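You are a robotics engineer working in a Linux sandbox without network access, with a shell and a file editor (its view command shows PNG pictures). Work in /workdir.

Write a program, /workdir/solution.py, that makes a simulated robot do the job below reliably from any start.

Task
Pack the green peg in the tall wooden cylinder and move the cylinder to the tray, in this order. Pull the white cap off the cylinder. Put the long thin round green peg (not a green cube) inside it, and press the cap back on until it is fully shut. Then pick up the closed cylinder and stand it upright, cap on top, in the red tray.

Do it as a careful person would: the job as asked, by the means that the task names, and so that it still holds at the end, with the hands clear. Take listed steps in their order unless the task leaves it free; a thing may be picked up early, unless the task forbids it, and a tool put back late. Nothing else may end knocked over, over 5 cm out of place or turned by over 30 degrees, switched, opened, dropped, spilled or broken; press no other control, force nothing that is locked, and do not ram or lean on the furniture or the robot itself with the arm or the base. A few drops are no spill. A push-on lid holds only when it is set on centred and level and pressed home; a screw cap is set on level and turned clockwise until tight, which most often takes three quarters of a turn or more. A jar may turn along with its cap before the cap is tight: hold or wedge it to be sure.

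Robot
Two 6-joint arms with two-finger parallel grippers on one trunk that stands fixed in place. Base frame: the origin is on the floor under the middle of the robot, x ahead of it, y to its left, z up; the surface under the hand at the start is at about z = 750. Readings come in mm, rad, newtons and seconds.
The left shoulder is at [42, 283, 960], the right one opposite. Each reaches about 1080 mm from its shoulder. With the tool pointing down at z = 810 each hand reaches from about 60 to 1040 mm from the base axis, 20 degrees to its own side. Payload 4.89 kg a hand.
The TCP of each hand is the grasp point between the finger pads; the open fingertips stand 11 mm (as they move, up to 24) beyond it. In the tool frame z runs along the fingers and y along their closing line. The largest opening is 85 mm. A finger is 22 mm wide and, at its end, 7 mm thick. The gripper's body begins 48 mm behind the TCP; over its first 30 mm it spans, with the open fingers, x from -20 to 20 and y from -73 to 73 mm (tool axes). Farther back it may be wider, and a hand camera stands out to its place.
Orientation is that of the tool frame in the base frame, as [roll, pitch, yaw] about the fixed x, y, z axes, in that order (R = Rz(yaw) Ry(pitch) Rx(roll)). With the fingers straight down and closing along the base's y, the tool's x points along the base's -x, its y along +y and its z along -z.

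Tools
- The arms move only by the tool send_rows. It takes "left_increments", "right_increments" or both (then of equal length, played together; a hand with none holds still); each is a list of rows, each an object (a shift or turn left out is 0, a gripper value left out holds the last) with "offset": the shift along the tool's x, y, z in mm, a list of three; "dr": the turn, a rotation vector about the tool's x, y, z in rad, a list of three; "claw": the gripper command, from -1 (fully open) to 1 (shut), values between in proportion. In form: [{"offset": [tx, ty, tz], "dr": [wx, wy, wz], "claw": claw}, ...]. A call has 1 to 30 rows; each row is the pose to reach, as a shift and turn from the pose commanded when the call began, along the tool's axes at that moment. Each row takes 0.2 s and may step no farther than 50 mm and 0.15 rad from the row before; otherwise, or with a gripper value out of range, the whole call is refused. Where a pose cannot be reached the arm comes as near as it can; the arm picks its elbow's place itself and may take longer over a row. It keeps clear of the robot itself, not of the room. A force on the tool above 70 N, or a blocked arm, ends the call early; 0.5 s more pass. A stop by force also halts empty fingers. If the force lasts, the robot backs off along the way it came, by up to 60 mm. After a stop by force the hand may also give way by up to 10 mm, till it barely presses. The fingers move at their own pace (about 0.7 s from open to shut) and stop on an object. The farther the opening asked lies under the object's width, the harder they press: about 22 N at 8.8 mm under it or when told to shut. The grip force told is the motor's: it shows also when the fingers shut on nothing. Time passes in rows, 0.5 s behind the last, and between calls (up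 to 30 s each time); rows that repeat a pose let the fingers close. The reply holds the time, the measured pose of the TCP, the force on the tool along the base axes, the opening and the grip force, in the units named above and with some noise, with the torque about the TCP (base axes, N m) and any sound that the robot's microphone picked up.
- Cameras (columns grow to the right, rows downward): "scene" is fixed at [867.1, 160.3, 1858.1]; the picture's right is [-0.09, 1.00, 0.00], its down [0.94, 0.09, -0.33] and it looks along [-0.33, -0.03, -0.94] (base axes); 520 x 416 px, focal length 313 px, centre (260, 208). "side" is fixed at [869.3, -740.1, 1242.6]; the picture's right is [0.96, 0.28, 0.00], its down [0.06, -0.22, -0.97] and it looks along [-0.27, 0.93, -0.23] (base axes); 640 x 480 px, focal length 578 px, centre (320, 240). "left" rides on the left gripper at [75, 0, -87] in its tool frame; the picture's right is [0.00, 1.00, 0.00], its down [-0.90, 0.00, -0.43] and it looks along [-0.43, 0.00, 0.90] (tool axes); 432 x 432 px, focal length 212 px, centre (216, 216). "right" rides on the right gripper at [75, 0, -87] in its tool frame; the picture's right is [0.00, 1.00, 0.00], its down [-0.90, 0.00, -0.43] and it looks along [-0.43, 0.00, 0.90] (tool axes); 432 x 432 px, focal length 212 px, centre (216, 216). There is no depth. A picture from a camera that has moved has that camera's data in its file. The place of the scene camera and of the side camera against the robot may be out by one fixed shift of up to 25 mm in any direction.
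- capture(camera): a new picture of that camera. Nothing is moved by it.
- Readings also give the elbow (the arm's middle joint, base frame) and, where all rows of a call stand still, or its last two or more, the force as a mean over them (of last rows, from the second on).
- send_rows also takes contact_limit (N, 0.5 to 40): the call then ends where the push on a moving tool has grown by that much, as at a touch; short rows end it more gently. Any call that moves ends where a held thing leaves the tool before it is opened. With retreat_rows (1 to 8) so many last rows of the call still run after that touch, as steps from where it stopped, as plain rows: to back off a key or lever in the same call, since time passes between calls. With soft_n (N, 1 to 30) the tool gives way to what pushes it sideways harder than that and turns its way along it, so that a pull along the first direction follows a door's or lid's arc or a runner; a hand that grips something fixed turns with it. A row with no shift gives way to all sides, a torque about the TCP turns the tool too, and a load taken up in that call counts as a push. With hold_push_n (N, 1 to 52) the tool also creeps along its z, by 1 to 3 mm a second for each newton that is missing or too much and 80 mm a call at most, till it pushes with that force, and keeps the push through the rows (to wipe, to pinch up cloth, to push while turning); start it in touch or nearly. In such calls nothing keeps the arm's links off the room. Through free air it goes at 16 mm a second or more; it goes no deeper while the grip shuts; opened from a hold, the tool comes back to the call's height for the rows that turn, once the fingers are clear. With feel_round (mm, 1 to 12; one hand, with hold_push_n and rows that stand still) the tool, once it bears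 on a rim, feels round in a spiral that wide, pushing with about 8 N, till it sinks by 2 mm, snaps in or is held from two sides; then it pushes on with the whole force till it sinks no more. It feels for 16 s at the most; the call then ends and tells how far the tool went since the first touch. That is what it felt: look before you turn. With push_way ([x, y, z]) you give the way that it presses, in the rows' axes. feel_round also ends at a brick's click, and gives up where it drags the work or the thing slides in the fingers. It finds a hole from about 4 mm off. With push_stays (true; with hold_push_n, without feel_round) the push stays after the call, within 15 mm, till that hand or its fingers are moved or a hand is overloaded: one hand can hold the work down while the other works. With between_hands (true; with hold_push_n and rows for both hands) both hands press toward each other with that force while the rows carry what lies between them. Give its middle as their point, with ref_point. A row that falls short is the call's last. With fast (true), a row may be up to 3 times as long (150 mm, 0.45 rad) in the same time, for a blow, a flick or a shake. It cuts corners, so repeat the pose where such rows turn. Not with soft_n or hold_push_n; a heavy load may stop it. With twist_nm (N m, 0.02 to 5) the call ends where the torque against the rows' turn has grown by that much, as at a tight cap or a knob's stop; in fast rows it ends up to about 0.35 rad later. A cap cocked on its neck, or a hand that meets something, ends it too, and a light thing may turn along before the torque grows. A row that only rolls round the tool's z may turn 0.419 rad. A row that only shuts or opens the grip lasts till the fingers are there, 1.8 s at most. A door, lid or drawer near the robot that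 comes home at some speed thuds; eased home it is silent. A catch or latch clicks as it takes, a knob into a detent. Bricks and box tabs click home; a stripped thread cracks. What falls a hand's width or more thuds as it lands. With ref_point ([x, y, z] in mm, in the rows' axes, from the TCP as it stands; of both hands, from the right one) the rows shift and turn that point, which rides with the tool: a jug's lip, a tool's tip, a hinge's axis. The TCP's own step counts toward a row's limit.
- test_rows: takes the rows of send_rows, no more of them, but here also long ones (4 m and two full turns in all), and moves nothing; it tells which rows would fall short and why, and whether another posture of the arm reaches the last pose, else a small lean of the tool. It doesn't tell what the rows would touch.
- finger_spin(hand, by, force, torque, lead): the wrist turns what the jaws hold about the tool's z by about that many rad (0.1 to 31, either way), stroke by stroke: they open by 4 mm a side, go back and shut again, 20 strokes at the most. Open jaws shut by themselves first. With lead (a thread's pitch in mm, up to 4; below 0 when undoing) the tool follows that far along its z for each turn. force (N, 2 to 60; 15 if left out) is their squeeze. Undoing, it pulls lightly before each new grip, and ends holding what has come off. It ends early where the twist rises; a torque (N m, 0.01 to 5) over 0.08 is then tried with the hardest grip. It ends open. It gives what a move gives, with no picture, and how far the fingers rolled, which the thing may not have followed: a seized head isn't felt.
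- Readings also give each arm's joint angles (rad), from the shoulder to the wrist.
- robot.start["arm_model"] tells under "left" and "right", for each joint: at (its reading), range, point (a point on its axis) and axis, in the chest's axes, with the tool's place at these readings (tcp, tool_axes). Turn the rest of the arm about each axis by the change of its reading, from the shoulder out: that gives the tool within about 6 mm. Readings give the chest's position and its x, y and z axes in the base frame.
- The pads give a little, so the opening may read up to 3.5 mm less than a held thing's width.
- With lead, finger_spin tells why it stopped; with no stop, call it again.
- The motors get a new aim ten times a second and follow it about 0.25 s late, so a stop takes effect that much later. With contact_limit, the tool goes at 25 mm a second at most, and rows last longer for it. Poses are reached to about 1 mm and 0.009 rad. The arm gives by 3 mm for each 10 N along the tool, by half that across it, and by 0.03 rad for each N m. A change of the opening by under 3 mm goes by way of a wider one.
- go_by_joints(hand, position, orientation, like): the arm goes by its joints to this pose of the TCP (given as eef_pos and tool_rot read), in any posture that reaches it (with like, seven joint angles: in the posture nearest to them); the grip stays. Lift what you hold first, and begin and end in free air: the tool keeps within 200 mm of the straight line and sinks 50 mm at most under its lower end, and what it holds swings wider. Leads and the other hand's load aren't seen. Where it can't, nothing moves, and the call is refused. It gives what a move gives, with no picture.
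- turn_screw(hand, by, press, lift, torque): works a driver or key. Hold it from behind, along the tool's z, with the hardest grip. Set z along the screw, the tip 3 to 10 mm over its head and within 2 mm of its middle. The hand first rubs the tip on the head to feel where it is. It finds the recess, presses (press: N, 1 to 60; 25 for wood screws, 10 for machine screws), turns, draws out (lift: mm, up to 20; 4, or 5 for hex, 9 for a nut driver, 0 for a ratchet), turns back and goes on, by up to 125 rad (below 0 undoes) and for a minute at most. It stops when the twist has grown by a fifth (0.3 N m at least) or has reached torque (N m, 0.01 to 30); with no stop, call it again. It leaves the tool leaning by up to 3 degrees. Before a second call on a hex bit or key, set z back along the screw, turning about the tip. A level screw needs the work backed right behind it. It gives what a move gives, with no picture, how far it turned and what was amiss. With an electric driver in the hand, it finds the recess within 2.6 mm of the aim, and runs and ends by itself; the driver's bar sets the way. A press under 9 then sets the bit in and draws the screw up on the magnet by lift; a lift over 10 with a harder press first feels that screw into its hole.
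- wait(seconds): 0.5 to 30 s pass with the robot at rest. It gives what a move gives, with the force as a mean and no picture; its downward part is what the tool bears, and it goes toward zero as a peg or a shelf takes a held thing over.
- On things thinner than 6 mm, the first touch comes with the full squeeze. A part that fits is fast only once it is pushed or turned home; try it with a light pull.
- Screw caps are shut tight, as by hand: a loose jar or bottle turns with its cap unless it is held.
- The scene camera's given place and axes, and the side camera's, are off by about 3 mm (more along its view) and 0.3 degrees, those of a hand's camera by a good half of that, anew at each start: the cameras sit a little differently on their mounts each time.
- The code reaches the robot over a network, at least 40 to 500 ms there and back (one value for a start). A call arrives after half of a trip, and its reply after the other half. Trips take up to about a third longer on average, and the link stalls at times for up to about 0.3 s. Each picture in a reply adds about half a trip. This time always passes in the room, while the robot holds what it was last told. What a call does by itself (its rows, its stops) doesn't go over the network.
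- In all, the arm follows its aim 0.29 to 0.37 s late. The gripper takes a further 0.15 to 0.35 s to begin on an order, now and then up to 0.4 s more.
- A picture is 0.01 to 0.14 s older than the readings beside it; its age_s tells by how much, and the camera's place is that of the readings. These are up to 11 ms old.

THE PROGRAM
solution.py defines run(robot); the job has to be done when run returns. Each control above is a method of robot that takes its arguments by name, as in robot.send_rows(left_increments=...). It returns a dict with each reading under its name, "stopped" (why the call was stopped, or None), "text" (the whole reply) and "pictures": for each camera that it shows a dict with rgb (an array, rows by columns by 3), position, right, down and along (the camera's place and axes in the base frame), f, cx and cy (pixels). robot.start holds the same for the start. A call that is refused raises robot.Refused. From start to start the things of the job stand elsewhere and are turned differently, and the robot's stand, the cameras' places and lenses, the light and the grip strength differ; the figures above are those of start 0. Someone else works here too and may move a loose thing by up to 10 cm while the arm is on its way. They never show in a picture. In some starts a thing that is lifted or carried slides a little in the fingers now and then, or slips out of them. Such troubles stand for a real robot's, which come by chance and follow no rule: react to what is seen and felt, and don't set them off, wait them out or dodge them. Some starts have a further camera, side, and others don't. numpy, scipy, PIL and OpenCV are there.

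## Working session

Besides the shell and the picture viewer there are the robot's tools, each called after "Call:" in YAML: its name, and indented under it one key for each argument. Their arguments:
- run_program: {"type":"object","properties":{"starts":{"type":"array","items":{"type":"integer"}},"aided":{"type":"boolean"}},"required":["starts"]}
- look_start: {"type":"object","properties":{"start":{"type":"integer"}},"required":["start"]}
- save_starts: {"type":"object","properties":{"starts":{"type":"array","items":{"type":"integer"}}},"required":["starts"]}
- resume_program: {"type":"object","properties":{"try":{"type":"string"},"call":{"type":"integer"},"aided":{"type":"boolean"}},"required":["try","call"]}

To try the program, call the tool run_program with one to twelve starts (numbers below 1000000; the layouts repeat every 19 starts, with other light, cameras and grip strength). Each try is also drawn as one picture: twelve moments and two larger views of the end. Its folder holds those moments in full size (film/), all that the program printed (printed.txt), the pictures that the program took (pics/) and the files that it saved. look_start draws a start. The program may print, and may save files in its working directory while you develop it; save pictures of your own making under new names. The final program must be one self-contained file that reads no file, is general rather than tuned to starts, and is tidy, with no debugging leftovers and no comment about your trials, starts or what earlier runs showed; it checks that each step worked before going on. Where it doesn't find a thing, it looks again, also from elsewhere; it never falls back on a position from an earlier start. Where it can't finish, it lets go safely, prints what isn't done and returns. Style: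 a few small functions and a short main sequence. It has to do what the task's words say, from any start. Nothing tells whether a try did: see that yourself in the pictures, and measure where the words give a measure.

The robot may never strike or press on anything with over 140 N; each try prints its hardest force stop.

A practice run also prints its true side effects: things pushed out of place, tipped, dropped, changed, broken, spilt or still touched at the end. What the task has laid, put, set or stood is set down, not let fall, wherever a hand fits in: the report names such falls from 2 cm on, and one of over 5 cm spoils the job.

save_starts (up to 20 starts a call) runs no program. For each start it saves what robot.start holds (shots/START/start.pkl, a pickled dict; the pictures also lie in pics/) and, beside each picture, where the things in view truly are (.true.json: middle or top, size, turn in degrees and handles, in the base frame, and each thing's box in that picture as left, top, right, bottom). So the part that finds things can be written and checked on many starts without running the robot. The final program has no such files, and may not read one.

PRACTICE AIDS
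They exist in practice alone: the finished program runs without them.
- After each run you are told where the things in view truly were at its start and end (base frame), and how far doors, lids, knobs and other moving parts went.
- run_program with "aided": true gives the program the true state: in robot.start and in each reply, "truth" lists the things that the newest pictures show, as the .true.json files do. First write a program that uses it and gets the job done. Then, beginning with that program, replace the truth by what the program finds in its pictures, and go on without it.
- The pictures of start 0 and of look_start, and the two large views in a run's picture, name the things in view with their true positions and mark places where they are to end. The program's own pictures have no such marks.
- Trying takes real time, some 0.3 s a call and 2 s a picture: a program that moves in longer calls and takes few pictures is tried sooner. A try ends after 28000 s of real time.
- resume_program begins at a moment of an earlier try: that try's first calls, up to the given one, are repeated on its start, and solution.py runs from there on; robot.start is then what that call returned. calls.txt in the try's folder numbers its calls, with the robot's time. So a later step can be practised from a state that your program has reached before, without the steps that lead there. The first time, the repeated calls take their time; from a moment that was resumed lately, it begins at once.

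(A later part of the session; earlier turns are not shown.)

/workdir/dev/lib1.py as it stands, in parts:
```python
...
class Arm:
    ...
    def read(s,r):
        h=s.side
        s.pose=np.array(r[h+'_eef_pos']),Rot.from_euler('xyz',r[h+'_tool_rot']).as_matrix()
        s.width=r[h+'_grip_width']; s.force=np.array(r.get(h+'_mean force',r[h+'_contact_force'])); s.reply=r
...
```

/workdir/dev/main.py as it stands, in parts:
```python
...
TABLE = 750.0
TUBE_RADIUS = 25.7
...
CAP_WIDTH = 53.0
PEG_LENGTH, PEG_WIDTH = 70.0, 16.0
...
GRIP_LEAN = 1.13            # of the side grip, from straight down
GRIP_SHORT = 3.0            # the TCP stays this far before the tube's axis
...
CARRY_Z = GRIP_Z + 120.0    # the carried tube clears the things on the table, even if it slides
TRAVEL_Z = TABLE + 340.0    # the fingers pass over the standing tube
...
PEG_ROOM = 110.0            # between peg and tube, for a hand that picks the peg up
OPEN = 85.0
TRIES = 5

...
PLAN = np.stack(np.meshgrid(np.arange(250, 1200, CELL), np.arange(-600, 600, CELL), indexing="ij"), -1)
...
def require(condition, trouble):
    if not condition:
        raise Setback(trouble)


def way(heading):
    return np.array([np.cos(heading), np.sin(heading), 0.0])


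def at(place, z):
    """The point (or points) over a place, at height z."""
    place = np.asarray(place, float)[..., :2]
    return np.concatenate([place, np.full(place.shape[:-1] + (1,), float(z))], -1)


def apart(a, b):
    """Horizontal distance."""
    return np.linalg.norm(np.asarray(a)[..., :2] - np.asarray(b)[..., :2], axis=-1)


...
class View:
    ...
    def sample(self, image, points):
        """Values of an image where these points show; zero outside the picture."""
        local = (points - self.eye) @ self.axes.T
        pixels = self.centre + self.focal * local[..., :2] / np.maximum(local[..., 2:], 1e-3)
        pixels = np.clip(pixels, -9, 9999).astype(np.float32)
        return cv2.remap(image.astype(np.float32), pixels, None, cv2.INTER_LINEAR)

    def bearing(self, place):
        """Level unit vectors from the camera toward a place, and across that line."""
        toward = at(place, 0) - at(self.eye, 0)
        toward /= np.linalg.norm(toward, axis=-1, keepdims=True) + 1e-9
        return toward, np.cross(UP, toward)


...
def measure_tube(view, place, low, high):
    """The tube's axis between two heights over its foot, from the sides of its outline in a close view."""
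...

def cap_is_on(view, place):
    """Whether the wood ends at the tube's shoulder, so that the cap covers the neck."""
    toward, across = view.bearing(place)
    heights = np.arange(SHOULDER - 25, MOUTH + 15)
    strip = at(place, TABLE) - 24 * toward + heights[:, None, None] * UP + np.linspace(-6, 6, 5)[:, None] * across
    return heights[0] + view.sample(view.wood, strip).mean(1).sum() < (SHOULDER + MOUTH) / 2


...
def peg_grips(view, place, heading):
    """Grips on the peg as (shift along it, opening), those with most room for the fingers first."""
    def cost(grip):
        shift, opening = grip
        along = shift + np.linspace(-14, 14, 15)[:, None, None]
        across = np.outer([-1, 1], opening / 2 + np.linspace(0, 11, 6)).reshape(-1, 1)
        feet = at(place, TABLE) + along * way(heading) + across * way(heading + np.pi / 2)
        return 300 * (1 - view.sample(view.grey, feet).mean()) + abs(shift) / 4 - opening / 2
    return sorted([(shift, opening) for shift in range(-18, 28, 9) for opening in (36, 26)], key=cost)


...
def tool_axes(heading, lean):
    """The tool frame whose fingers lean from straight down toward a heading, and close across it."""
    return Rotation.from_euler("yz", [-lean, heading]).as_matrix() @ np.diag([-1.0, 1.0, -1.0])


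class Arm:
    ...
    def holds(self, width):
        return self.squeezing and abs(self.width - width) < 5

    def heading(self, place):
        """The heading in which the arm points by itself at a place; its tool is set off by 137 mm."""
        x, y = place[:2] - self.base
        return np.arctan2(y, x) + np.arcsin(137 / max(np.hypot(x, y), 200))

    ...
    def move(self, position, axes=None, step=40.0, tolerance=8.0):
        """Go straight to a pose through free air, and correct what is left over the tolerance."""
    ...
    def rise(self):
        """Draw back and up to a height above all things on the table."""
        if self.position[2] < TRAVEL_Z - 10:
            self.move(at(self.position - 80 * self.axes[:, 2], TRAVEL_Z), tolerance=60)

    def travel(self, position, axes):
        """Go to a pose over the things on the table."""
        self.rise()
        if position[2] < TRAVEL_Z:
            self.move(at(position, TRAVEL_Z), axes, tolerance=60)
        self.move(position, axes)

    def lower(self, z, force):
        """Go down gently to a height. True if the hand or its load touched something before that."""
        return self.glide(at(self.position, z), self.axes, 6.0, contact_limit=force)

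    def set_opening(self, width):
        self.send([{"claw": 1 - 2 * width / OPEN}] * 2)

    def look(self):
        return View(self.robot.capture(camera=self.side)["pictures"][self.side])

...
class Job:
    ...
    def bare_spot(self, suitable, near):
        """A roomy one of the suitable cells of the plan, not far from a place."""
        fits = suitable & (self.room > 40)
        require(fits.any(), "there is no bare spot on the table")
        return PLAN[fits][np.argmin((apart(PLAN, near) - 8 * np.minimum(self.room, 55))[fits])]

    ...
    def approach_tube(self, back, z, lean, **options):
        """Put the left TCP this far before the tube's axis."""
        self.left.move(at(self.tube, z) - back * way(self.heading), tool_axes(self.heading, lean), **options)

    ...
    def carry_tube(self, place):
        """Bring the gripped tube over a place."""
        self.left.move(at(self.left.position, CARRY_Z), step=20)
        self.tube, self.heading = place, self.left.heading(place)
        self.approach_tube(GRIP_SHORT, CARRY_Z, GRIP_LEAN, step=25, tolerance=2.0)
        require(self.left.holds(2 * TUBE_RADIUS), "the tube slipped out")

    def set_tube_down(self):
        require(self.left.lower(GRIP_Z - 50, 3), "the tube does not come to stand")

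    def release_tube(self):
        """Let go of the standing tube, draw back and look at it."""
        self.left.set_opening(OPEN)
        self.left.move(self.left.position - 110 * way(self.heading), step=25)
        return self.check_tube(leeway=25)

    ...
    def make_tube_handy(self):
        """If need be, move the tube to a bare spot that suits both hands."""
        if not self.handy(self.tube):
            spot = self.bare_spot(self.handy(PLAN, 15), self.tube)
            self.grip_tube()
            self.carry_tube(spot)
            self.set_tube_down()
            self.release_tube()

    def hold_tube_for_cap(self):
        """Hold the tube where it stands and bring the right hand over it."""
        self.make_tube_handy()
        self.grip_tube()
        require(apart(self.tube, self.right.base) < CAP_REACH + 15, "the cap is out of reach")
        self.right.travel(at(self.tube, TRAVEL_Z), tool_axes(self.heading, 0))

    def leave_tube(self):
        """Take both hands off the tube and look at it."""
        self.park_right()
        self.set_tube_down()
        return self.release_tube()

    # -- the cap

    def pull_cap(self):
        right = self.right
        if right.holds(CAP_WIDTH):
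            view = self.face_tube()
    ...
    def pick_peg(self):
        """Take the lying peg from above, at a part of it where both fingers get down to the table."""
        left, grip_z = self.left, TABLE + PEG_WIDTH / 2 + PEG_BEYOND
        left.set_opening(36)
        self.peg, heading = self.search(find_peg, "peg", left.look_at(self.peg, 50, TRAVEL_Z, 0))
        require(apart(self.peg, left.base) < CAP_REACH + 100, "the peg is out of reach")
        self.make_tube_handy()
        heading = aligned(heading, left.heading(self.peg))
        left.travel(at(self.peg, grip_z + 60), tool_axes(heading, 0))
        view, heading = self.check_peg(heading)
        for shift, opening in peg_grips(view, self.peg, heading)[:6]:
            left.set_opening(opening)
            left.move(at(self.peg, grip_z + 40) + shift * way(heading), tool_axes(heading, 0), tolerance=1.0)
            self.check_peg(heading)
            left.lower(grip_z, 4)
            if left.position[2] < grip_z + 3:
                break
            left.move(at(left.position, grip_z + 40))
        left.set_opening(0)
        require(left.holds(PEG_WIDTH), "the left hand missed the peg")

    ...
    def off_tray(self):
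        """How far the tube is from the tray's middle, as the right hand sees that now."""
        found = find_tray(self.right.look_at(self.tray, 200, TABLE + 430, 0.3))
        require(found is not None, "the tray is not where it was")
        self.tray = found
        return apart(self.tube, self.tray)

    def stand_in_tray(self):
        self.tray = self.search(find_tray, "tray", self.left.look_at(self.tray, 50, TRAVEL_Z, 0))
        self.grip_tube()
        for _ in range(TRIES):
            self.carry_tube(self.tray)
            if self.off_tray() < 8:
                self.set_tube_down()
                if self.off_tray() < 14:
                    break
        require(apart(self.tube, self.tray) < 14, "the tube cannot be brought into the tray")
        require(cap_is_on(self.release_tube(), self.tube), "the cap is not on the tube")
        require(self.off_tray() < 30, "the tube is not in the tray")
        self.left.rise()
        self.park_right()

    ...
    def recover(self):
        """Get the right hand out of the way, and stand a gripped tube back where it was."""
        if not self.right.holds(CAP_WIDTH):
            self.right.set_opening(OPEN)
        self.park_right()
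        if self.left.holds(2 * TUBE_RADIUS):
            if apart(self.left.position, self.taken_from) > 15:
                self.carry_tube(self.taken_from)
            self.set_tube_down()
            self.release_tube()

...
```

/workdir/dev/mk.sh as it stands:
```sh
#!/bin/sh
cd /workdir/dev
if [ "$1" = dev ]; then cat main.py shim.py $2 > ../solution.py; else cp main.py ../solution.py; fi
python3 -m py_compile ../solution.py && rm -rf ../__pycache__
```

```bash
cd /workdir/dev; cat ev.py; ls ../runs | tail -5; sed -n '/pick_peg/p' ../runs/010_start36/log.txt | cut -c1-170 | head -60; grep "T thin peg" ../runs/010_start36/log.txt | head -8; grep "T tray" ../runs/010_start36/log.txt
```

```text
"""events in dev logs: things moved without a hand, slides in the grip, setbacks"""
import sys,re,glob,numpy as np
np.set_printoptions(precision=0,suppress=True)
for run in sorted(glob.glob('/workdir/runs/%s_start*'%sys.argv[1])):
    L=open(run+'/log.txt').read().split('\n');out=[]
    pos={};hand={'l':None,'r':None};w={'l':85,'r':85};g={'l':0,'r':0};held={};calls=[]
    for l in L:
        m=re.match(r'\s*(\d+)\s+([\d.]+) ([lr]) (\S+) \d+ \[(.*?)\] F \[(.*?)\] w (\S+) (\S+)(.*)',l)
        if m: calls.append([m,{}]);continue
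        m=re.match(r'\s+T (.*) \[(.*)\] (\S+)',l)
        if m:
            p=np.array(m[2].split(),float)
            if calls: calls[-1][1][m[1]]=(p,m[3])
            else: pos[m[1]]=p
        if l.startswith('PRINT') or 'Error' in l: calls[-1][1].setdefault('msg',[]).append(l[6:90])
    for m,T in calls:
        h=m[3];p=np.array(m[5].split(),float);old=hand[h];hand[h]=p;w[h]=float(m[7]);g[h]=float(m[8]);tag='#%s %s'%(m[1],'/'.join(m[4].split('/')[-3:]))
        if 'stopped' in m[9] and 'changed by' not in m[9]: out.append(tag+m[9][:110])
        for n,v in T.items():
            if n=='msg': continue
            q,t=v;d=q-pos.get(n,q);pos[n]=q
            holder={'wooden cylinder':('l',51),'thin peg':('l',15.5),'white cylinder cap':('r',52.5)}.get(n)
            inhand=holder and g[holder[0]]>5 and abs(w[holder[0]]-holder[1])<4
            tubeheld=g['l']>5 and abs(w['l']-51)<4
            if inhand:
                rel=q[2]-hand[holder[0]][2];ref={'wooden cylinder':-30,'white cylinder cap':-10}.get(n)
                if ref and (abs(rel-held.get(n,ref))>4.5 or int(t)>3): out.append('%s SLIDE %s rel %.0f tilt %s'%(tag,n[:6],rel-ref,t));held[n]=rel
            else:
                held.pop(n,None)
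                if np.linalg.norm(d)>8 and not(tubeheld and n!='tray red') and not (n=='thin peg' and np.linalg.norm((q-pos['wooden cylinder'])[:2])<20) and not(n[:5]=='white' and np.linalg.norm(q-pos['wooden cylinder']-[0,0,109])<5):
                    out.append('%s MOVED %s by %s to %s tilt %s hand %s->%s'%(tag,n[:6],d,q,t,old,p))
        out+=['   '+x for x in T.get('msg',[]) if x[:4]!='Done']
    c,t=pos['wooden cylinder'],pos['tray red']
    print(run.split('_')[-1],'tube-tray',c-t,'peg',pos['thin peg']-c,'cap',pos['white cylinder cap']-c,'t',calls[-1][0][2]);[print('    ',o) for o in out]
009_start33
009_start34
010_start35
010_start36
010_start37
 56   82.2 l _peek/put_peg_in/pick_peg/set_opening 2 [ 714.5 -147.4  899.3] F [ 0.3 -0.2  0.1] w 36.5 0.0
 57   84.4 l _peek/put_peg_in/pick_peg/look_at/travel/rise/move 8 [ 652.2 -109.7 1089. ] F [-0.1  0.2  0.1] w 36.5 0.1
 58   87.3 l _peek/put_peg_in/pick_peg/look_at/travel/move 11 [ 481.7   -2.3 1091.8] F [-0.7  0.3 -0.5] w 36.5 0.0
 59        CAP left _peek/put_peg_in/pick_peg/look_at/look
 60   89.9 l _peek/put_peg_in/pick_peg/travel/move 7 [ 523.7  -28.3 1089.4] F [-0.1 -0.3  0.1] w 36.5 0.1
 61   92.3 l _peek/put_peg_in/pick_peg/travel/move 9 [522.2 -31.2 836.8] F [ 0.3 -0.4 -0.6] w 36.5 0.0
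 62        CAP left _peek/put_peg_in/pick_peg/check_peg/look
 63   93.9 l _peek/put_peg_in/pick_peg/set_opening 2 [522.2 -31.2 836.9] F [ 0.1 -0.1 -0.1] w 36.5 0.0
 64   95.2 l _peek/put_peg_in/pick_peg/move 3 [523.2 -28.6 815.5] F [ 0.5 -0.1 -0.2] w 36.5 0.2
 65        CAP left _peek/put_peg_in/pick_peg/check_peg/look
 67   98.2 l _peek/put_peg_in/pick_peg/set_opening 2 [523.2 -28.6 815.6] F [0.  0.2 0.1] w 36.5 0.0
 68  100.7 l _peek/put_peg_in/pick_peg/look_at/travel/rise/move 9 [ 523.   -28.8 1089.4] F [-0.2  0.2  0.6] w 36.5 0.1
 69  102.8 l _peek/put_peg_in/pick_peg/look_at/travel/move 7 [ 481.    -2.4 1090.4] F [-0.2  0.5  0. ] w 36.5 0.1
 70        CAP left _peek/put_peg_in/pick_peg/look_at/look
 71  105.3 l _peek/put_peg_in/pick_peg/travel/move 7 [ 602.6  -22.1 1090. ] F [0.6 0.2 0. ] w 36.5 0.0
 72  107.8 l _peek/put_peg_in/pick_peg/travel/move 9 [602.5 -22.4 835.9] F [ 0.3 -0.3 -0.6] w 36.5 0.1
 73        CAP left _peek/put_peg_in/pick_peg/check_peg/look
 74  109.4 l _peek/put_peg_in/pick_peg/set_opening 2 [602.5 -22.4 836.1] F [ 0.   0.1 -0.2] w 36.5 0.0
 75  110.7 l _peek/put_peg_in/pick_peg/move 3 [604.7 -23.6 816.1] F [ 0.1 -0.3 -0.4] w 36.5 0.2
 76        CAP left _peek/put_peg_in/pick_peg/check_peg/look
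 77  113.1 l _peek/put_peg_in/pick_peg/lower 9 [604.7 -23.3 794.8] F [ 0.1 -0.6  1.4] w 36.5 0.4 stopped in row 6 (left hand): the force on the tool changed by as much as
 78  114.4 l _peek/put_peg_in/pick_peg/move 3 [605.2 -22.4 815.8] F [-0.2  0.1  0.1] w 36.5 0.2
 79  115.5 l _peek/put_peg_in/pick_peg/set_opening 2 [605.2 -22.5 815.8] F [-0.2 -0.   0.1] w 36.5 0.1
 80  116.7 l _peek/put_peg_in/pick_peg/move 3 [596.2 -23.6 815.5] F [-0.  -0.1 -0.1] w 36.5 0.0
 81        CAP left _peek/put_peg_in/pick_peg/check_peg/look
 82  119.1 l _peek/put_peg_in/pick_peg/lower 9 [596.  -24.3 794.9] F [-0.7 -0.3  0.5] w 36.5 0.1 stopped in row 6 (left hand): the force on the tool changed by as much as
 83  120.3 l _peek/put_peg_in/pick_peg/move 3 [595.5 -24.  815.5] F [0.1 0.2 0.4] w 36.5 0.1
 84  121.4 l _peek/put_peg_in/pick_peg/set_opening 2 [595.5 -24.1 815.4] F [ 0.3  0.1 -0. ] w 36.5 0.0
 85  122.7 l _peek/put_peg_in/pick_peg/move 3 [614.1 -23.1 816.1] F [ 0.3 -0.2 -0.1] w 36.5 0.1
 86        CAP left _peek/put_peg_in/pick_peg/check_peg/look
 87  125.2 l _peek/put_peg_in/pick_peg/lower 9 [614.5 -23.6 794.8] F [ 0.3 -0.1  1.9] w 36.5 0.0 stopped in row 6 (left hand): the force on the tool changed by as much as
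 88  126.4 l _peek/put_peg_in/pick_peg/move 3 [614.2 -23.3 815.8] F [-0.4 -0.2  0.1] w 36.5 0.0
 89  127.5 l _peek/put_peg_in/pick_peg/set_opening 2 [614.3 -23.3 815.7] F [ 0.2  0.2 -0.1] w 36.5 0.0
 90  128.9 l _peek/put_peg_in/pick_peg/move 3 [586.  -23.2 816. ] F [-0.5  0.1 -0.2] w 36.5 0.0
 91  130.2 l _peek/put_peg_in/pick_peg/move 3 [587.9 -23.  815.8] F [ 0.  -0.1 -0.4] w 36.5 0.0
 92        CAP left _peek/put_peg_in/pick_peg/check_peg/look
 93  132.5 l _peek/put_peg_in/pick_peg/lower 9 [587.8 -22.8 795.2] F [-0.4 -0.6  1.1] w 36.5 0.0 stopped in row 6 (left hand): the force on the tool changed by as much as
 94  133.8 l _peek/put_peg_in/pick_peg/move 3 [587.9 -23.  816.4] F [-0.4  0.2  0. ] w 36.5 0.0
 95  135.1 l _peek/put_peg_in/pick_peg/set_opening 2 [588.  -22.9 816.3] F [-0.1 -0.1 -0.1] w 26.4 0.0
 96  136.4 l _peek/put_peg_in/pick_peg/move 3 [603.7 -22.9 815.3] F [-0.   0.4 -0.5] w 26.4 0.1
 97        CAP left _peek/put_peg_in/pick_peg/check_peg/look
 98  139.5 l _peek/put_peg_in/pick_peg/lower 9 [603.8 -23.1 775.9] F [0.1 0.  0.1] w 26.4 0.1
 99  141.0 l _peek/put_peg_in/pick_peg/set_opening 2 [603.8 -23.1 776.1] F [ 0.1 -0.3  0.1] w 15.5 38.9
        T thin peg [524. -29. 758.] 90 -87.0
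        T thin peg [604. -23. 758.] 90 -87.0
        T thin peg [ 604.  -22. 1073.] 90 -89.0
        T thin peg [ 654. -111. 1077.] 39 -64.0
        T thin peg [ 709. -148. 1036.] 1 -58.0
        T thin peg [ 754. -171. 1036.] 0 -58.0
        T thin peg [ 754. -172. 1076.] 0 -58.0
        T thin peg [ 809. -207. 1076.] 0 -58.0
        T tray red [610.  80. 754.] None 90.0
```

```bash
cd /workdir/dev; cat t5.py; cat sel.py; cat mont.py
```

```text
exec(open('main.py').read())
import json,glob,sys,re
from PIL import Image
np.set_printoptions(precision=1,suppress=True)
def load(f):
    d=json.load(open(f[:-4]+'.json')); d['rgb']=np.array(Image.open(f).convert('RGB')); return d
def caps(run):
    """pictures with the caller and the truth at that time"""
    pos={};out=[];fs=[f for f in sorted(glob.glob(run+'/pics/*.png')) if '/000_' not in f]
    for l in open(run+'/log.txt'):
        m=re.match(r'\s+T (.*) \[(.*)\] (\S+)',l)
        if m: pos[m[1]]=np.array(m[2].split(),float)
        if ' CAP ' in l: out.append((fs[len(out)],l.split()[3],dict(pos)))
    return out
if __name__=='__main__':
  E={z:[] for z in (768,773,778)}
  for run in sorted(glob.glob('../runs/009*')):
    o=[];sc=[]
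    for f,w,T in caps(run):
        if 'tube_over_tray' in w:
            v=View(load(f))
            for z in E: E[z].append(find_flat(v,v.red,z,TRAY_SIZE,.4)[0]-T['tray red'][:2])
        if 'sight_tube' in w or w.startswith('survey'):
            v=View(load(f));P=PLAN[::3,::3];fit=tube_fit(v,P);d=apart(P,T['wooden cylinder'])
            sc.append('%.2f/%.2f'%(fit[d<40].max(),fit[d>120].max()))
    print(run[-2:],*sc, re.findall(r'bare_neck (\S{4})',open(run+'/log.txt').read()))
  for z in E: print(z,np.mean(E[z],0),np.std(E[z],0),np.abs(E[z]).max(0))
from t5 import *
import subprocess
fs=[]
for spec in sys.argv[1:]:
    run,pat,sl=spec.split(',')
    fs+=eval('[f for f,w,T in caps("../runs/"+run) if pat in w][%s]'%sl)
subprocess.run(['python3','mont.py']+fs)
import sys,glob
from PIL import Image
fs=sys.argv[1:]
n=min(4,len(fs));W=Image.new('RGB',(432*n,432*((len(fs)+n-1)//n)))
for i,f in enumerate(fs): W.paste(Image.open(f).crop((0,0,432,432)),(432*(i%n),432*(i//n)))
W.save('/workdir/my/m1.png');print([f[-24:] for f in fs])
```

```bash
cd /workdir/dev; python3 sel.py 010_start36,check_peg,2:4
```

```text
['tart36/pics/091_left.png', 'tart36/pics/094_left.png']
```

View /workdir/my/m1.png

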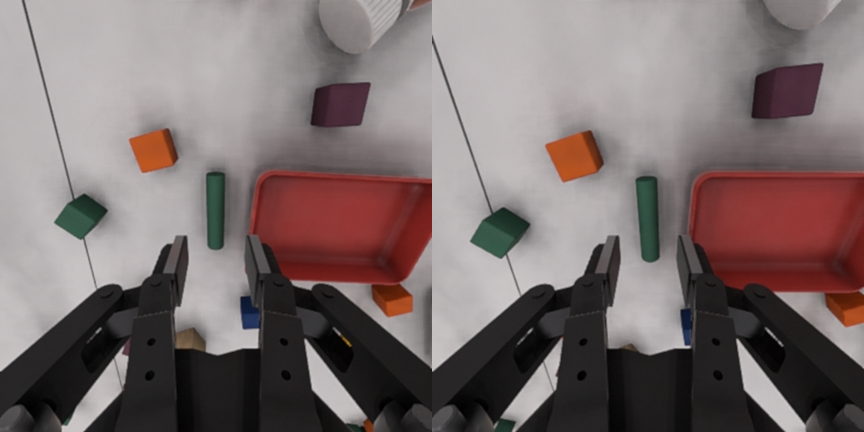

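```bash
cd /workdir/dev; cp main.py main_v10.py; python3 - <<'E'
s=open('main.py').read()
def rep(a,b):
    global s
    assert s.count(a)==1,(s.count(a),a)
    s=s.replace(a,b)
rep('''    """Grips on the peg as (shift along it, opening), those with most room for the fingers first."""
    def cost(grip):
        shift, opening = grip
        along = shift + np.linspace(-14, 14, 15)[:, None, None]
        across = np.outer([-1, 1], opening / 2 + np.linspace(0, 11, 6)).reshape(-1, 1)
        feet = at(place, TABLE) + along * way(heading) + across * way(heading + np.pi / 2)
        return 300 * (1 - view.sample(view.grey, feet).mean()) + abs(shift) / 4 - opening / 2
    return sorted([(shift, opening) for shift in range(-18, 28, 9) for opening in (36, 26)], key=cost)
''','''    """Shifts along the peg for a grip on it, those with most room for the fingers first."""
    def cost(shift):
        along = shift + np.linspace(-14, 14, 15)[:, None, None]
        across = np.outer([-1, 1], PEG_OPENING / 2 + np.linspace(0, 18, 7)).reshape(-1, 1)
        feet = at(place, TABLE) + along * way(heading) + across * way(heading + np.pi / 2)
        return 1000 * (1 - view.sample(view.grey, feet).mean()) + abs(shift)
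    return sorted(range(-18, 28, 9), key=cost)
''')
rep('''OPEN = 85.0
''','''OPEN, PEG_OPENING = 85.0, 26.0
''')
rep('''        left.set_opening(36)
''','''        left.set_opening(PEG_OPENING)
''')
rep('''        for shift, opening in peg_grips(view, self.peg, heading)[:6]:
            left.set_opening(opening)
''','''        for shift in peg_grips(view, self.peg, heading):
''')
rep('''        """Draw back and up to a height above all things on the table."""
        if self.position[2] < TRAVEL_Z - 10:
            self.move(at(self.position - 80 * self.axes[:, 2], TRAVEL_Z), tolerance=60)
''','''        """Go up to a height above all things on the table. An open hand draws back as well."""
        if self.position[2] < TRAVEL_Z - 10:
            back = 0 if self.squeezing else 80
            self.move(at(self.position - back * self.axes[:, 2], TRAVEL_Z), tolerance=60)
''')
rep('''        self.approach_tube(GRIP_SHORT, CARRY_Z, GRIP_LEAN, step=25, tolerance=2.0)
        require(self.left.holds(2 * TUBE_RADIUS), "the tube slipped out")
''','''        lean = GRIP_LEAN
        for _ in range(3):
            self.approach_tube(GRIP_SHORT, CARRY_Z, lean, step=25, tolerance=2.0)
            require(self.left.holds(2 * TUBE_RADIUS), "the tube slipped out")
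            swing = measure_swing(self.left.look(), place, CARRY_Z - TABLE)
            if abs(swing) < 0.035:
                break
            lean += np.clip(swing, -0.15, 0.15)
''')
rep('''        """Bring the gripped tube over a place."""''','''        """Bring the gripped tube over a place, and turn it upright if it has swung in the fingers."""''')
rep('''def cap_is_on(view, place):''','''def measure_swing(view, place, height):
    """The angle by which a tube, gripped at this height, leans away from the hand's camera."""
    low, high = (measure_tube(view, place, height - depth, height - depth + 25) for depth in (108, 53))
    return (high - low) @ view.bearing(place)[0][:2] / 55


def cap_is_on(view, place):''')
rep('''            if self.off_tray() < 8:
                self.set_tube_down()
                if self.off_tray() < 14:
                    break
        require(apart(self.tube, self.tray) < 14, "the tube cannot be brought into the tray")
''','''            if self.off_tray() < 8:
                break
        require(apart(self.tube, self.tray) < 14, "the tube cannot be brought over the tray")
        self.set_tube_down()
''')
rep('''        """Get the right hand out of the way, and stand a gripped tube back where it was."""''','''        """Get the right hand out of the way, and put down what the left hand holds."""''')
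rep('''            self.set_tube_down()
            self.release_tube()

    def let_go(self, arm):
        """Lay a held peg or cap down on a bare spot, and take the hand away."""
        if arm.holds(PEG_WIDTH) or arm is self.right and arm.holds(CAP_WIDTH):
            suitable = (abs(apart(PLAN, arm.base) - 600) < 200) & (apart(PLAN, self.tube) > 200)
            spot = self.bare_spot(suitable, arm.position)
            arm.travel(at(spot, TABLE + 90), tool_axes(arm.heading(spot), 0))
            arm.lower(TABLE, 3)
        arm.set_opening(min(arm.width + 30, OPEN))
        arm.rise()
''','''            self.set_tube_down()
            self.release_tube()
        elif self.left.holds(PEG_WIDTH):
            self.peg = self.lay_down(self.left)

    def lay_down(self, arm):
        """Lay a held peg or cap on a bare spot, and tell which."""
        suitable = (abs(apart(PLAN, arm.base) - 600) < 200) & (apart(PLAN, self.tube) > 200)
        spot = self.bare_spot(suitable, arm.position)
        arm.travel(at(spot, TABLE + 90), tool_axes(arm.heading(spot), 0))
        arm.lower(TABLE, 3)
        arm.set_opening(arm.width + 15)
        return spot

    def let_go(self, arm):
        """Empty a hand and take it away."""
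        if arm is self.right and arm.holds(CAP_WIDTH):
            self.lay_down(arm)
        arm.set_opening(min(arm.width + 30, OPEN))
        arm.rise()
''')
open('main.py','w').write(s)
s=open('ev.py').read()
rep('''                if ref and (abs''','''                if n=='thin peg' and 'approach_tube' in m[4] and (int(t)>4 and m[4].count('put_peg_in/approach')): out.append('%s PEG rel %s tilt %s'%(tag,q-hand['l'],t))
                if n=='thin peg' and m[4].endswith('put_peg_in/lower'): out.append('peg-tcp %s tilt %s peg-tube %s'%(q-hand['l'],t,(q-pos['wooden cylinder'])[:2]))
                if ref and (abs''')
open('ev.py','w').write(s)
E
./mk.sh dev; python3 ev.py 009 | grep -i "peg-tcp\|PEG rel"; grep -h "put_peg_in/lower" -A2 ../runs/009_start2[3-5]/log.txt | cut -c1-150
```

```text
     peg-tcp [ 16. -10.   0.] tilt 1 peg-tube [ 4. -2.]
     peg-tcp [ 14. -10.  -4.] tilt 0 peg-tube [-1.  1.]
     peg-tcp [15. -9. -0.] tilt 0 peg-tube [-2.  1.]
     peg-tcp [14. -9. -2.] tilt 0 peg-tube [-3.  0.]
     peg-tcp [16. -8. -3.] tilt 0 peg-tube [0. 3.]
     peg-tcp [ 16. -10. -16.] tilt 2 peg-tube [-3. -1.]
     peg-tcp [14. -9. -2.] tilt 1 peg-tube [-2.  2.]
     peg-tcp [ 17. -11.  -2.] tilt 0 peg-tube [-1. -3.]
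     peg-tcp [16. -9. -6.] tilt 0 peg-tube [ 5. -4.]
     peg-tcp [ 12.  -9. -13.] tilt 0 peg-tube [-8.  4.]
     peg-tcp [16. -8. -1.] tilt 0 peg-tube [-2.  1.]
     peg-tcp [ 15. -11.  -1.] tilt 0 peg-tube [ 3. -3.]
 79  145.3 l put_peg_in/lower 13 [ 806.1 -204.  1004.7] F [ 0.2 -0.1 -0.4] w 15.6 26.6
        T thin peg [ 822. -214. 1005.] 1 -90.0
 80        CAP left put_peg_in/check_tube/look
--
 99  183.6 l put_peg_in/lower 13 [ 770.9 -252.1 1004.5] F [ 0.   0.1 -0.1] w 15.7 27.8
        T thin peg [ 785. -262. 1001.] 0 -93.0
100        CAP left put_peg_in/check_tube/look
--
 75  125.1 l put_peg_in/lower 13 [ 619.9  -52.2 1003.4] F [-0.3  0.  -0.2] w 15.6 20.7
        T thin peg [ 635.  -61. 1003.] 0 -88.0
 76        CAP left put_peg_in/check_tube/look
```

Call:
run_program:
  starts: [38,39,40,41,42,43,44,45,46,47,48,49]
  aided: true

```text
start 38: the program ran to its end; ended at 267 s after 147 calls; force stops 0; side effects: none; picture: runs/011_start38/film.png
truly, at the start (base frame, mm): wooden cylinder middle [968.0, 99.0, 868.0], turned -57.0 degrees; thin peg middle [524.0, -29.0, 758.0], turned -87.0 degrees; tray red top [610.0, 80.0, 754.0], turned 90.0 degrees
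truly, at the end (base frame, mm): wooden cylinder middle [615.0, 79.0, 872.0], turned -66.0 degrees; thin peg middle [624.0, 69.0, 797.0], turned -131.0 degrees; tray red top [610.0, 80.0, 754.0], turned 90.0 degrees; white cylinder cap middle [615.0, 79.0, 981.0], turned -66.0 degrees; hazelnut drink bottle middle [414.0, 93.0, 779.0], turned -129.0 degrees; bottle cap middle [473.0, 44.0, 778.0], turned -129.0 degrees; cube middle [439.0, 192.0, 762.0], turned 148.0 degrees; cube middle [422.0, 243.0, 762.0], turned 147.0 degrees; cube middle [517.0, 56.0, 762.0], turned 96.0 degrees; cube middle [347.0, 57.0, 762.0], turned 130.0 degrees; cube middle [344.0, 222.0, 762.0], turned 132.0 degrees; cube middle [590.0, 253.0, 787.0], turned 148.0 degrees; cube middle [444.0, -20.0, 762.0], turned 141.0 degrees; cube middle [553.0, 270.0, 762.0], turned 132.0 degrees; cube middle [297.0, 16.0, 762.0], turned 145.0 degrees; cube middle [591.0, 251.0, 762.0], turned 103.0 degrees
Done: the closed tube stands in the tray with the peg inside.

start 39: the program ran to its end; ended at 235 s after 148 calls; force stops 0; side effects: none; picture: runs/011_start39/film.png
truly, at the start (base frame, mm): wooden cylinder middle [1022.0, 94.0, 868.0], turned 133.0 degrees; thin peg middle [574.0, -29.0, 758.0], turned -87.0 degrees; tray red top [660.0, 80.0, 754.0], turned 90.0 degrees
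truly, at the end (base frame, mm): wooden cylinder middle [673.0, 76.0, 872.0], turned 127.0 degrees; thin peg middle [686.0, 72.0, 797.0], turned -90.0 degrees; tray red top [659.0, 80.0, 754.0], turned 90.0 degrees; white cylinder cap middle [673.0, 76.0, 981.0], turned 127.0 degrees; hazelnut drink bottle middle [464.0, 93.0, 779.0], turned -129.0 degrees; bottle cap middle [523.0, 44.0, 778.0], turned -129.0 degrees; cube middle [489.0, 192.0, 762.0], turned 148.0 degrees; cube middle [472.0, 243.0, 762.0], turned 147.0 degrees; cube middle [397.0, 57.0, 762.0], turned 130.0 degrees; cube middle [394.0, 222.0, 762.0], turned 132.0 degrees; cube middle [567.0, 56.0, 762.0], turned 96.0 degrees; cube middle [640.0, 253.0, 787.0], turned 148.0 degrees; cube middle [494.0, -20.0, 762.0], turned 141.0 degrees; cube middle [603.0, 270.0, 762.0], turned 132.0 degrees; cube middle [347.0, 16.0, 762.0], turned 145.0 degrees; cube middle [641.0, 251.0, 762.0], turned 103.0 degrees
Done: the closed tube stands in the tray with the peg inside.

start 40: the program ran to its end; ended at 201 s after 124 calls; force stops 0; side effects: none; picture: runs/011_start40/film.png
truly, at the start (base frame, mm): wooden cylinder middle [739.0, -57.0, 868.0], turned 25.0 degrees; thin peg middle [624.0, -29.0, 758.0], turned -87.0 degrees; tray red top [710.0, 80.0, 754.0], turned 90.0 degrees; white cylinder cap middle [739.0, -57.0, 977.0], turned 25.0 degrees
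truly, at the end (base frame, mm): wooden cylinder middle [719.0, 77.0, 872.0], turned 35.0 degrees; thin peg middle [720.0, 83.0, 797.0], turned -43.0 degrees; tray red top [709.0, 81.0, 754.0], turned 90.0 degrees; white cylinder cap middle [719.0, 77.0, 981.0], turned 35.0 degrees; hazelnut drink bottle middle [514.0, 93.0, 779.0], turned -129.0 degrees; bottle cap middle [573.0, 44.0, 778.0], turned -129.0 degrees; cube middle [539.0, 192.0, 762.0], turned 148.0 degrees; cube middle [522.0, 243.0, 762.0], turned 147.0 degrees; cube middle [447.0, 57.0, 762.0], turned 130.0 degrees; cube middle [617.0, 56.0, 762.0], turned 96.0 degrees; cube middle [444.0, 222.0, 762.0], turned 132.0 degrees; cube middle [690.0, 253.0, 787.0], turned 148.0 degrees; cube middle [544.0, -20.0, 762.0], turned 141.0 degrees; cube middle [397.0, 16.0, 762.0], turned 145.0 degrees; cube middle [653.0, 270.0, 762.0], turned 132.0 degrees; sorting tray middle [709.0, 81.0, 764.0], turned 90.0 degrees
Done: the closed tube stands in the tray with the peg inside.

start 41: the program ran to its end; ended at 215 s after 141 calls; force stops 0; side effects: none; picture: runs/011_start41/film.png
truly, at the start (base frame, mm): wooden cylinder middle [802.0, 74.0, 868.0], turned -142.0 degrees; thin peg middle [524.0, -29.0, 758.0], turned -87.0 degrees; tray red top [625.0, 61.0, 754.0], turned -93.0 degrees
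truly, at the end (base frame, mm): wooden cylinder middle [621.0, 62.0, 872.0], turned -149.0 degrees; thin peg middle [618.0, 63.0, 797.0], turned -89.0 degrees; tray red top [625.0, 61.0, 754.0], turned -93.0 degrees; white cylinder cap middle [621.0, 62.0, 981.0], turned -150.0 degrees; hazelnut drink bottle middle [414.0, 93.0, 779.0], turned -129.0 degrees; bottle cap middle [473.0, 44.0, 778.0], turned -129.0 degrees; cube middle [439.0, 192.0, 762.0], turned 148.0 degrees; cube middle [517.0, 56.0, 762.0], turned 96.0 degrees; cube middle [422.0, 243.0, 762.0], turned 147.0 degrees; cube middle [347.0, 57.0, 762.0], turned 130.0 degrees; cube middle [344.0, 222.0, 762.0], turned 132.0 degrees; cube middle [590.0, 253.0, 787.0], turned 148.0 degrees; cube middle [444.0, -20.0, 762.0], turned 141.0 degrees; cube middle [553.0, 270.0, 762.0], turned 132.0 degrees; cube middle [297.0, 16.0, 762.0], turned 145.0 degrees; cube middle [591.0, 251.0, 762.0], turned 103.0 degrees
Done: the closed tube stands in the tray with the peg inside.

start 42: the program ran to its end; ended at 225 s after 147 calls; force stops 0; side effects: none; picture: runs/011_start42/film.png
truly, at the start (base frame, mm): wooden cylinder middle [977.0, 176.0, 868.0], turned 162.0 degrees; thin peg middle [574.0, -29.0, 758.0], turned -87.0 degrees; tray red top [660.0, 80.0, 754.0], turned 90.0 degrees
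truly, at the end (base frame, mm): wooden cylinder middle [666.0, 76.0, 872.0], turned 152.0 degrees; thin peg middle [669.0, 76.0, 797.0], turned -41.0 degrees; tray red top [660.0, 80.0, 754.0], turned 90.0 degrees; white cylinder cap middle [666.0, 76.0, 981.0], turned 152.0 degrees; hazelnut drink bottle middle [464.0, 93.0, 779.0], turned -129.0 degrees; bottle cap middle [523.0, 44.0, 778.0], turned -129.0 degrees; cube middle [489.0, 192.0, 762.0], turned 148.0 degrees; cube middle [472.0, 243.0, 762.0], turned 147.0 degrees; cube middle [397.0, 57.0, 762.0], turned 130.0 degrees; cube middle [567.0, 56.0, 762.0], turned 96.0 degrees; cube middle [394.0, 222.0, 762.0], turned 132.0 degrees; cube middle [640.0, 253.0, 787.0], turned 148.0 degrees; cube middle [494.0, -20.0, 762.0], turned 141.0 degrees; cube middle [347.0, 16.0, 762.0], turned 145.0 degrees; cube middle [603.0, 270.0, 762.0], turned 132.0 degrees; sorting tray middle [660.0, 80.0, 764.0], turned 90.0 degrees
Done: the closed tube stands in the tray with the peg inside.

start 43: the program ran to its end; ended at 229 s after 147 calls; force stops 0; side effects: none; picture: runs/011_start43/film.png
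truly, at the start (base frame, mm): wooden cylinder middle [921.0, 41.0, 868.0], turned 0.0 degrees; thin peg middle [574.0, -78.0, 758.0], turned -87.0 degrees; tray red top [660.0, 30.0, 754.0], turned 90.0 degrees; cube middle [640.0, 203.0, 787.0], turned 148.0 degrees
truly, at the end (base frame, mm): wooden cylinder middle [664.0, 29.0, 872.0], turned -6.0 degrees; thin peg middle [667.0, 21.0, 797.0], turned -119.0 degrees; tray red top [660.0, 30.0, 754.0], turned 90.0 degrees; white cylinder cap middle [664.0, 29.0, 981.0], turned -6.0 degrees; hazelnut drink bottle middle [464.0, 43.0, 779.0], turned -129.0 degrees; bottle cap middle [523.0, -6.0, 778.0], turned -129.0 degrees; cube middle [489.0, 142.0, 762.0], turned 148.0 degrees; cube middle [472.0, 193.0, 762.0], turned 147.0 degrees; cube middle [567.0, 6.0, 762.0], turned 96.0 degrees; cube middle [394.0, 172.0, 762.0], turned 132.0 degrees; cube middle [397.0, 7.0, 762.0], turned 130.0 degrees; cube middle [640.0, 203.0, 787.0], turned 148.0 degrees; cube middle [494.0, -70.0, 762.0], turned 141.0 degrees; cube middle [603.0, 221.0, 762.0], turned 132.0 degrees; cube middle [641.0, 201.0, 762.0], turned 103.0 degrees; sorting tray middle [660.0, 30.0, 764.0], turned 90.0 degrees
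Done: the closed tube stands in the tray with the peg inside.

start 44: the program ran to its end; ended at 253 s after 150 calls; force stops 0; side effects: none; picture: runs/011_start44/film.png
truly, at the start (base frame, mm): wooden cylinder middle [847.0, 117.0, 868.0], turned 80.0 degrees; thin peg middle [524.0, -29.0, 758.0], turned -87.0 degrees; tray red top [610.0, 80.0, 754.0], turned 90.0 degrees; bottle cap middle [800.0, 521.0, 907.0], turned 65.0 degrees; cube middle [560.0, 468.0, 787.0], turned 113.0 degrees; glue bottle middle [570.0, 361.0, 774.0], turned -88.0 degrees; cube middle [590.0, 253.0, 787.0], turned 148.0 degrees; yellow spindle middle [557.0, 580.0, 811.0], turned 90.0 degrees; nozzle cap middle [667.0, 364.0, 773.0], turned -88.0 degrees; cube middle [527.0, 462.0, 762.0], turned 105.0 degrees; cube middle [561.0, 468.0, 762.0], turned 104.0 degrees
truly, at the end (base frame, mm): wooden cylinder middle [615.0, 76.0, 872.0], turned 80.0 degrees; thin peg middle [616.0, 74.0, 797.0], turned -85.0 degrees; tray red top [609.0, 80.0, 754.0], turned 90.0 degrees; white cylinder cap middle [615.0, 76.0, 981.0], turned 82.0 degrees; hazelnut drink bottle middle [414.0, 93.0, 779.0], turned -129.0 degrees; bottle cap middle [473.0, 44.0, 778.0], turned -129.0 degrees; cube middle [439.0, 192.0, 762.0], turned 148.0 degrees; cube middle [422.0, 243.0, 762.0], turned 147.0 degrees; cube middle [517.0, 56.0, 762.0], turned 96.0 degrees; cube middle [347.0, 57.0, 762.0], turned 130.0 degrees; cube middle [344.0, 222.0, 762.0], turned 132.0 degrees; cube middle [590.0, 253.0, 787.0], turned 148.0 degrees; cube middle [444.0, -20.0, 762.0], turned 141.0 degrees; cube middle [553.0, 270.0, 762.0], turned 132.0 degrees; cube middle [297.0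, 16.0, 762.0], turned 145.0 degrees; cube middle [591.0, 251.0, 762.0], turned 103.0 degrees
Done: the closed tube stands in the tray with the peg inside.

start 45: the program ran to its end; ended at 293 s after 145 calls; force stops 0; side effects: none; picture: runs/011_start45/film.png
truly, at the start (base frame, mm): wooden cylinder middle [1010.0, 132.0, 868.0], turned -171.0 degrees; thin peg middle [574.0, 21.0, 758.0], turned -87.0 degrees; tray red top [660.0, 130.0, 754.0], turned 90.0 degrees
truly, at the end (base frame, mm): wooden cylinder middle [663.0, 137.0, 872.0], turned -174.0 degrees; thin peg middle [658.0, 136.0, 797.0], turned -86.0 degrees; tray red top [660.0, 130.0, 754.0], turned 90.0 degrees; white cylinder cap middle [663.0, 137.0, 981.0], turned -173.0 degrees; hazelnut drink bottle middle [464.0, 143.0, 779.0], turned -129.0 degrees; bottle cap middle [523.0, 94.0, 778.0], turned -129.0 degrees; cube middle [489.0, 242.0, 762.0], turned 148.0 degrees; cube middle [397.0, 107.0, 762.0], turned 130.0 degrees; cube middle [567.0, 106.0, 762.0], turned 96.0 degrees; cube middle [472.0, 293.0, 762.0], turned 147.0 degrees; cube middle [394.0, 272.0, 762.0], turned 132.0 degrees; cube middle [494.0, 30.0, 762.0], turned 141.0 degrees; cube middle [640.0, 303.0, 787.0], turned 148.0 degrees; cube middle [347.0, 66.0, 762.0], turned 145.0 degrees; cube middle [603.0, 320.0, 762.0], turned 132.0 degrees; sorting tray middle [660.0, 130.0, 764.0], turned 90.0 degrees
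Done: the closed tube stands in the tray with the peg inside.

start 46: the program ran to its end; ended at 235 s after 148 calls; force stops 0; side effects: none; picture: runs/011_start46/film.png
truly, at the start (base frame, mm): wooden cylinder middle [915.0, 72.0, 868.0], turned 161.0 degrees; thin peg middle [624.0, -29.0, 758.0], turned -87.0 degrees; tray red top [710.0, 80.0, 754.0], turned 90.0 degrees; cube middle [522.0, 243.0, 762.0], turned 147.0 degrees; cube middle [539.0, 192.0, 762.0], turned 148.0 degrees; hazelnut drink bottle middle [514.0, 93.0, 779.0], turned -129.0 degrees; cube middle [444.0, 222.0, 762.0], turned 132.0 degrees
truly, at the end (base frame, mm): wooden cylinder middle [715.0, 79.0, 872.0], turned 162.0 degrees; thin peg middle [712.0, 80.0, 797.0], turned -44.0 degrees; tray red top [710.0, 80.0, 754.0], turned 90.0 degrees; white cylinder cap middle [715.0, 79.0, 981.0], turned 159.0 degrees; hazelnut drink bottle middle [514.0, 93.0, 779.0], turned -129.0 degrees; bottle cap middle [573.0, 44.0, 778.0], turned -129.0 degrees; cube middle [539.0, 192.0, 762.0], turned 148.0 degrees; cube middle [522.0, 243.0, 762.0], turned 147.0 degrees; cube middle [617.0, 56.0, 762.0], turned 96.0 degrees; cube middle [447.0, 57.0, 762.0], turned 130.0 degrees; cube middle [444.0, 222.0, 762.0], turned 132.0 degrees; cube middle [690.0, 253.0, 787.0], turned 148.0 degrees; cube middle [544.0, -20.0, 762.0], turned 141.0 degrees; cube middle [653.0, 270.0, 762.0], turned 132.0 degrees; cube middle [397.0, 16.0, 762.0], turned 145.0 degrees; sorting tray middle [710.0, 80.0, 764.0], turned 90.0 degrees
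Done: the closed tube stands in the tray with the peg inside.

start 47: the program ran to its end; ended at 250 s after 145 calls; force stops 0; side effects: none; picture: runs/011_start47/film.png
truly, at the start (base frame, mm): wooden cylinder middle [968.0, 128.0, 868.0], turned 172.0 degrees; thin peg middle [574.0, -79.0, 758.0], turned -87.0 degrees; tray red top [660.0, 30.0, 754.0], turned 90.0 degrees
truly, at the end (base frame, mm): wooden cylinder middle [659.0, 30.0, 872.0], turned 160.0 degrees; thin peg middle [662.0, 25.0, 797.0], turned -91.0 degrees; tray red top [660.0, 30.0, 754.0], turned 90.0 degrees; white cylinder cap middle [659.0, 30.0, 981.0], turned 160.0 degrees; hazelnut drink bottle middle [464.0, 43.0, 779.0], turned -129.0 degrees; cube middle [489.0, 142.0, 762.0], turned 148.0 degrees; bottle cap middle [523.0, -6.0, 778.0], turned -129.0 degrees; cube middle [472.0, 193.0, 762.0], turned 147.0 degrees; cube middle [394.0, 172.0, 762.0], turned 132.0 degrees; cube middle [567.0, 6.0, 762.0], turned 96.0 degrees; cube middle [397.0, 7.0, 762.0], turned 130.0 degrees; cube middle [640.0, 203.0, 787.0], turned 148.0 degrees; cube middle [603.0, 220.0, 762.0], turned 132.0 degrees; cube middle [494.0, -70.0, 762.0], turned 141.0 degrees; cube middle [641.0, 201.0, 762.0], turned 103.0 degrees; cube middle [347.0, -34.0, 762.0], turned 145.0 degrees
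truly, parts that move: rolling pin handle turns from 0 (shut) to 360 (open) degrees: 0 at the start, 0 to 0 on the way, 0 at the end
Done: the closed tube stands in the tray with the peg inside.

start 48: the program ran to its end; ended at 232 s after 149 calls; force stops 0; side effects: none; picture: runs/011_start48/film.png
truly, at the start (base frame, mm): wooden cylinder middle [907.0, 101.0, 868.0], turned 88.0 degrees; thin peg middle [524.0, -29.0, 758.0], turned -87.0 degrees; tray red top [610.0, 80.0, 754.0], turned 90.0 degrees
truly, at the end (base frame, mm): wooden cylinder middle [615.0, 77.0, 872.0], turned 84.0 degrees; thin peg middle [618.0, 74.0, 797.0], turned -73.0 degrees; tray red top [610.0, 80.0, 754.0], turned 90.0 degrees; white cylinder cap middle [615.0, 77.0, 981.0], turned 83.0 degrees; hazelnut drink bottle middle [414.0, 93.0, 779.0], turned -129.0 degrees; bottle cap middle [473.0, 44.0, 778.0], turned -129.0 degrees; cube middle [439.0, 192.0, 762.0], turned 148.0 degrees; cube middle [422.0, 243.0, 762.0], turned 147.0 degrees; cube middle [517.0, 56.0, 762.0], turned 96.0 degrees; cube middle [347.0, 57.0, 762.0], turned 130.0 degrees; cube middle [344.0, 222.0, 762.0], turned 132.0 degrees; cube middle [590.0, 253.0, 787.0], turned 148.0 degrees; cube middle [444.0, -20.0, 762.0], turned 141.0 degrees; cube middle [553.0, 270.0, 762.0], turned 132.0 degrees; cube middle [297.0, 16.0, 762.0], turned 145.0 degrees; cube middle [591.0, 251.0, 762.0], turned 103.0 degrees
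Done: the closed tube stands in the tray with the peg inside.

start 49: the program ran to its end; ended at 251 s after 146 calls; force stops 0; side effects: none; picture: runs/011_start49/film.png
truly, at the start (base frame, mm): wooden cylinder middle [933.0, 39.0, 868.0], turned -143.0 degrees; thin peg middle [574.0, -29.0, 758.0], turned -87.0 degrees; tray red top [685.0, 43.0, 754.0], turned 95.0 degrees
truly, at the end (base frame, mm): wooden cylinder middle [686.0, 45.0, 872.0], turned -149.0 degrees; thin peg middle [684.0, 45.0, 797.0], turned -95.0 degrees; tray red top [685.0, 43.0, 754.0], turned 95.0 degrees; white cylinder cap middle [686.0, 45.0, 981.0], turned -149.0 degrees; hazelnut drink bottle middle [464.0, 93.0, 779.0], turned -129.0 degrees; bottle cap middle [523.0, 44.0, 778.0], turned -129.0 degrees; cube middle [567.0, 56.0, 762.0], turned 96.0 degrees; cube middle [489.0, 192.0, 762.0], turned 148.0 degrees; cube middle [397.0, 57.0, 762.0], turned 130.0 degrees; cube middle [494.0, -20.0, 762.0], turned 141.0 degrees; cube middle [472.0, 243.0, 762.0], turned 147.0 degrees; cube middle [640.0, 253.0, 787.0], turned 148.0 degrees; cube middle [394.0, 222.0, 762.0], turned 132.0 degrees; cube middle [603.0, 270.0, 762.0], turned 132.0 degrees; cube middle [347.0, 16.0, 762.0], turned 145.0 degrees; cube middle [641.0, 251.0, 762.0], turned 103.0 degrees
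Done: the closed tube stands in the tray with the peg inside.
```

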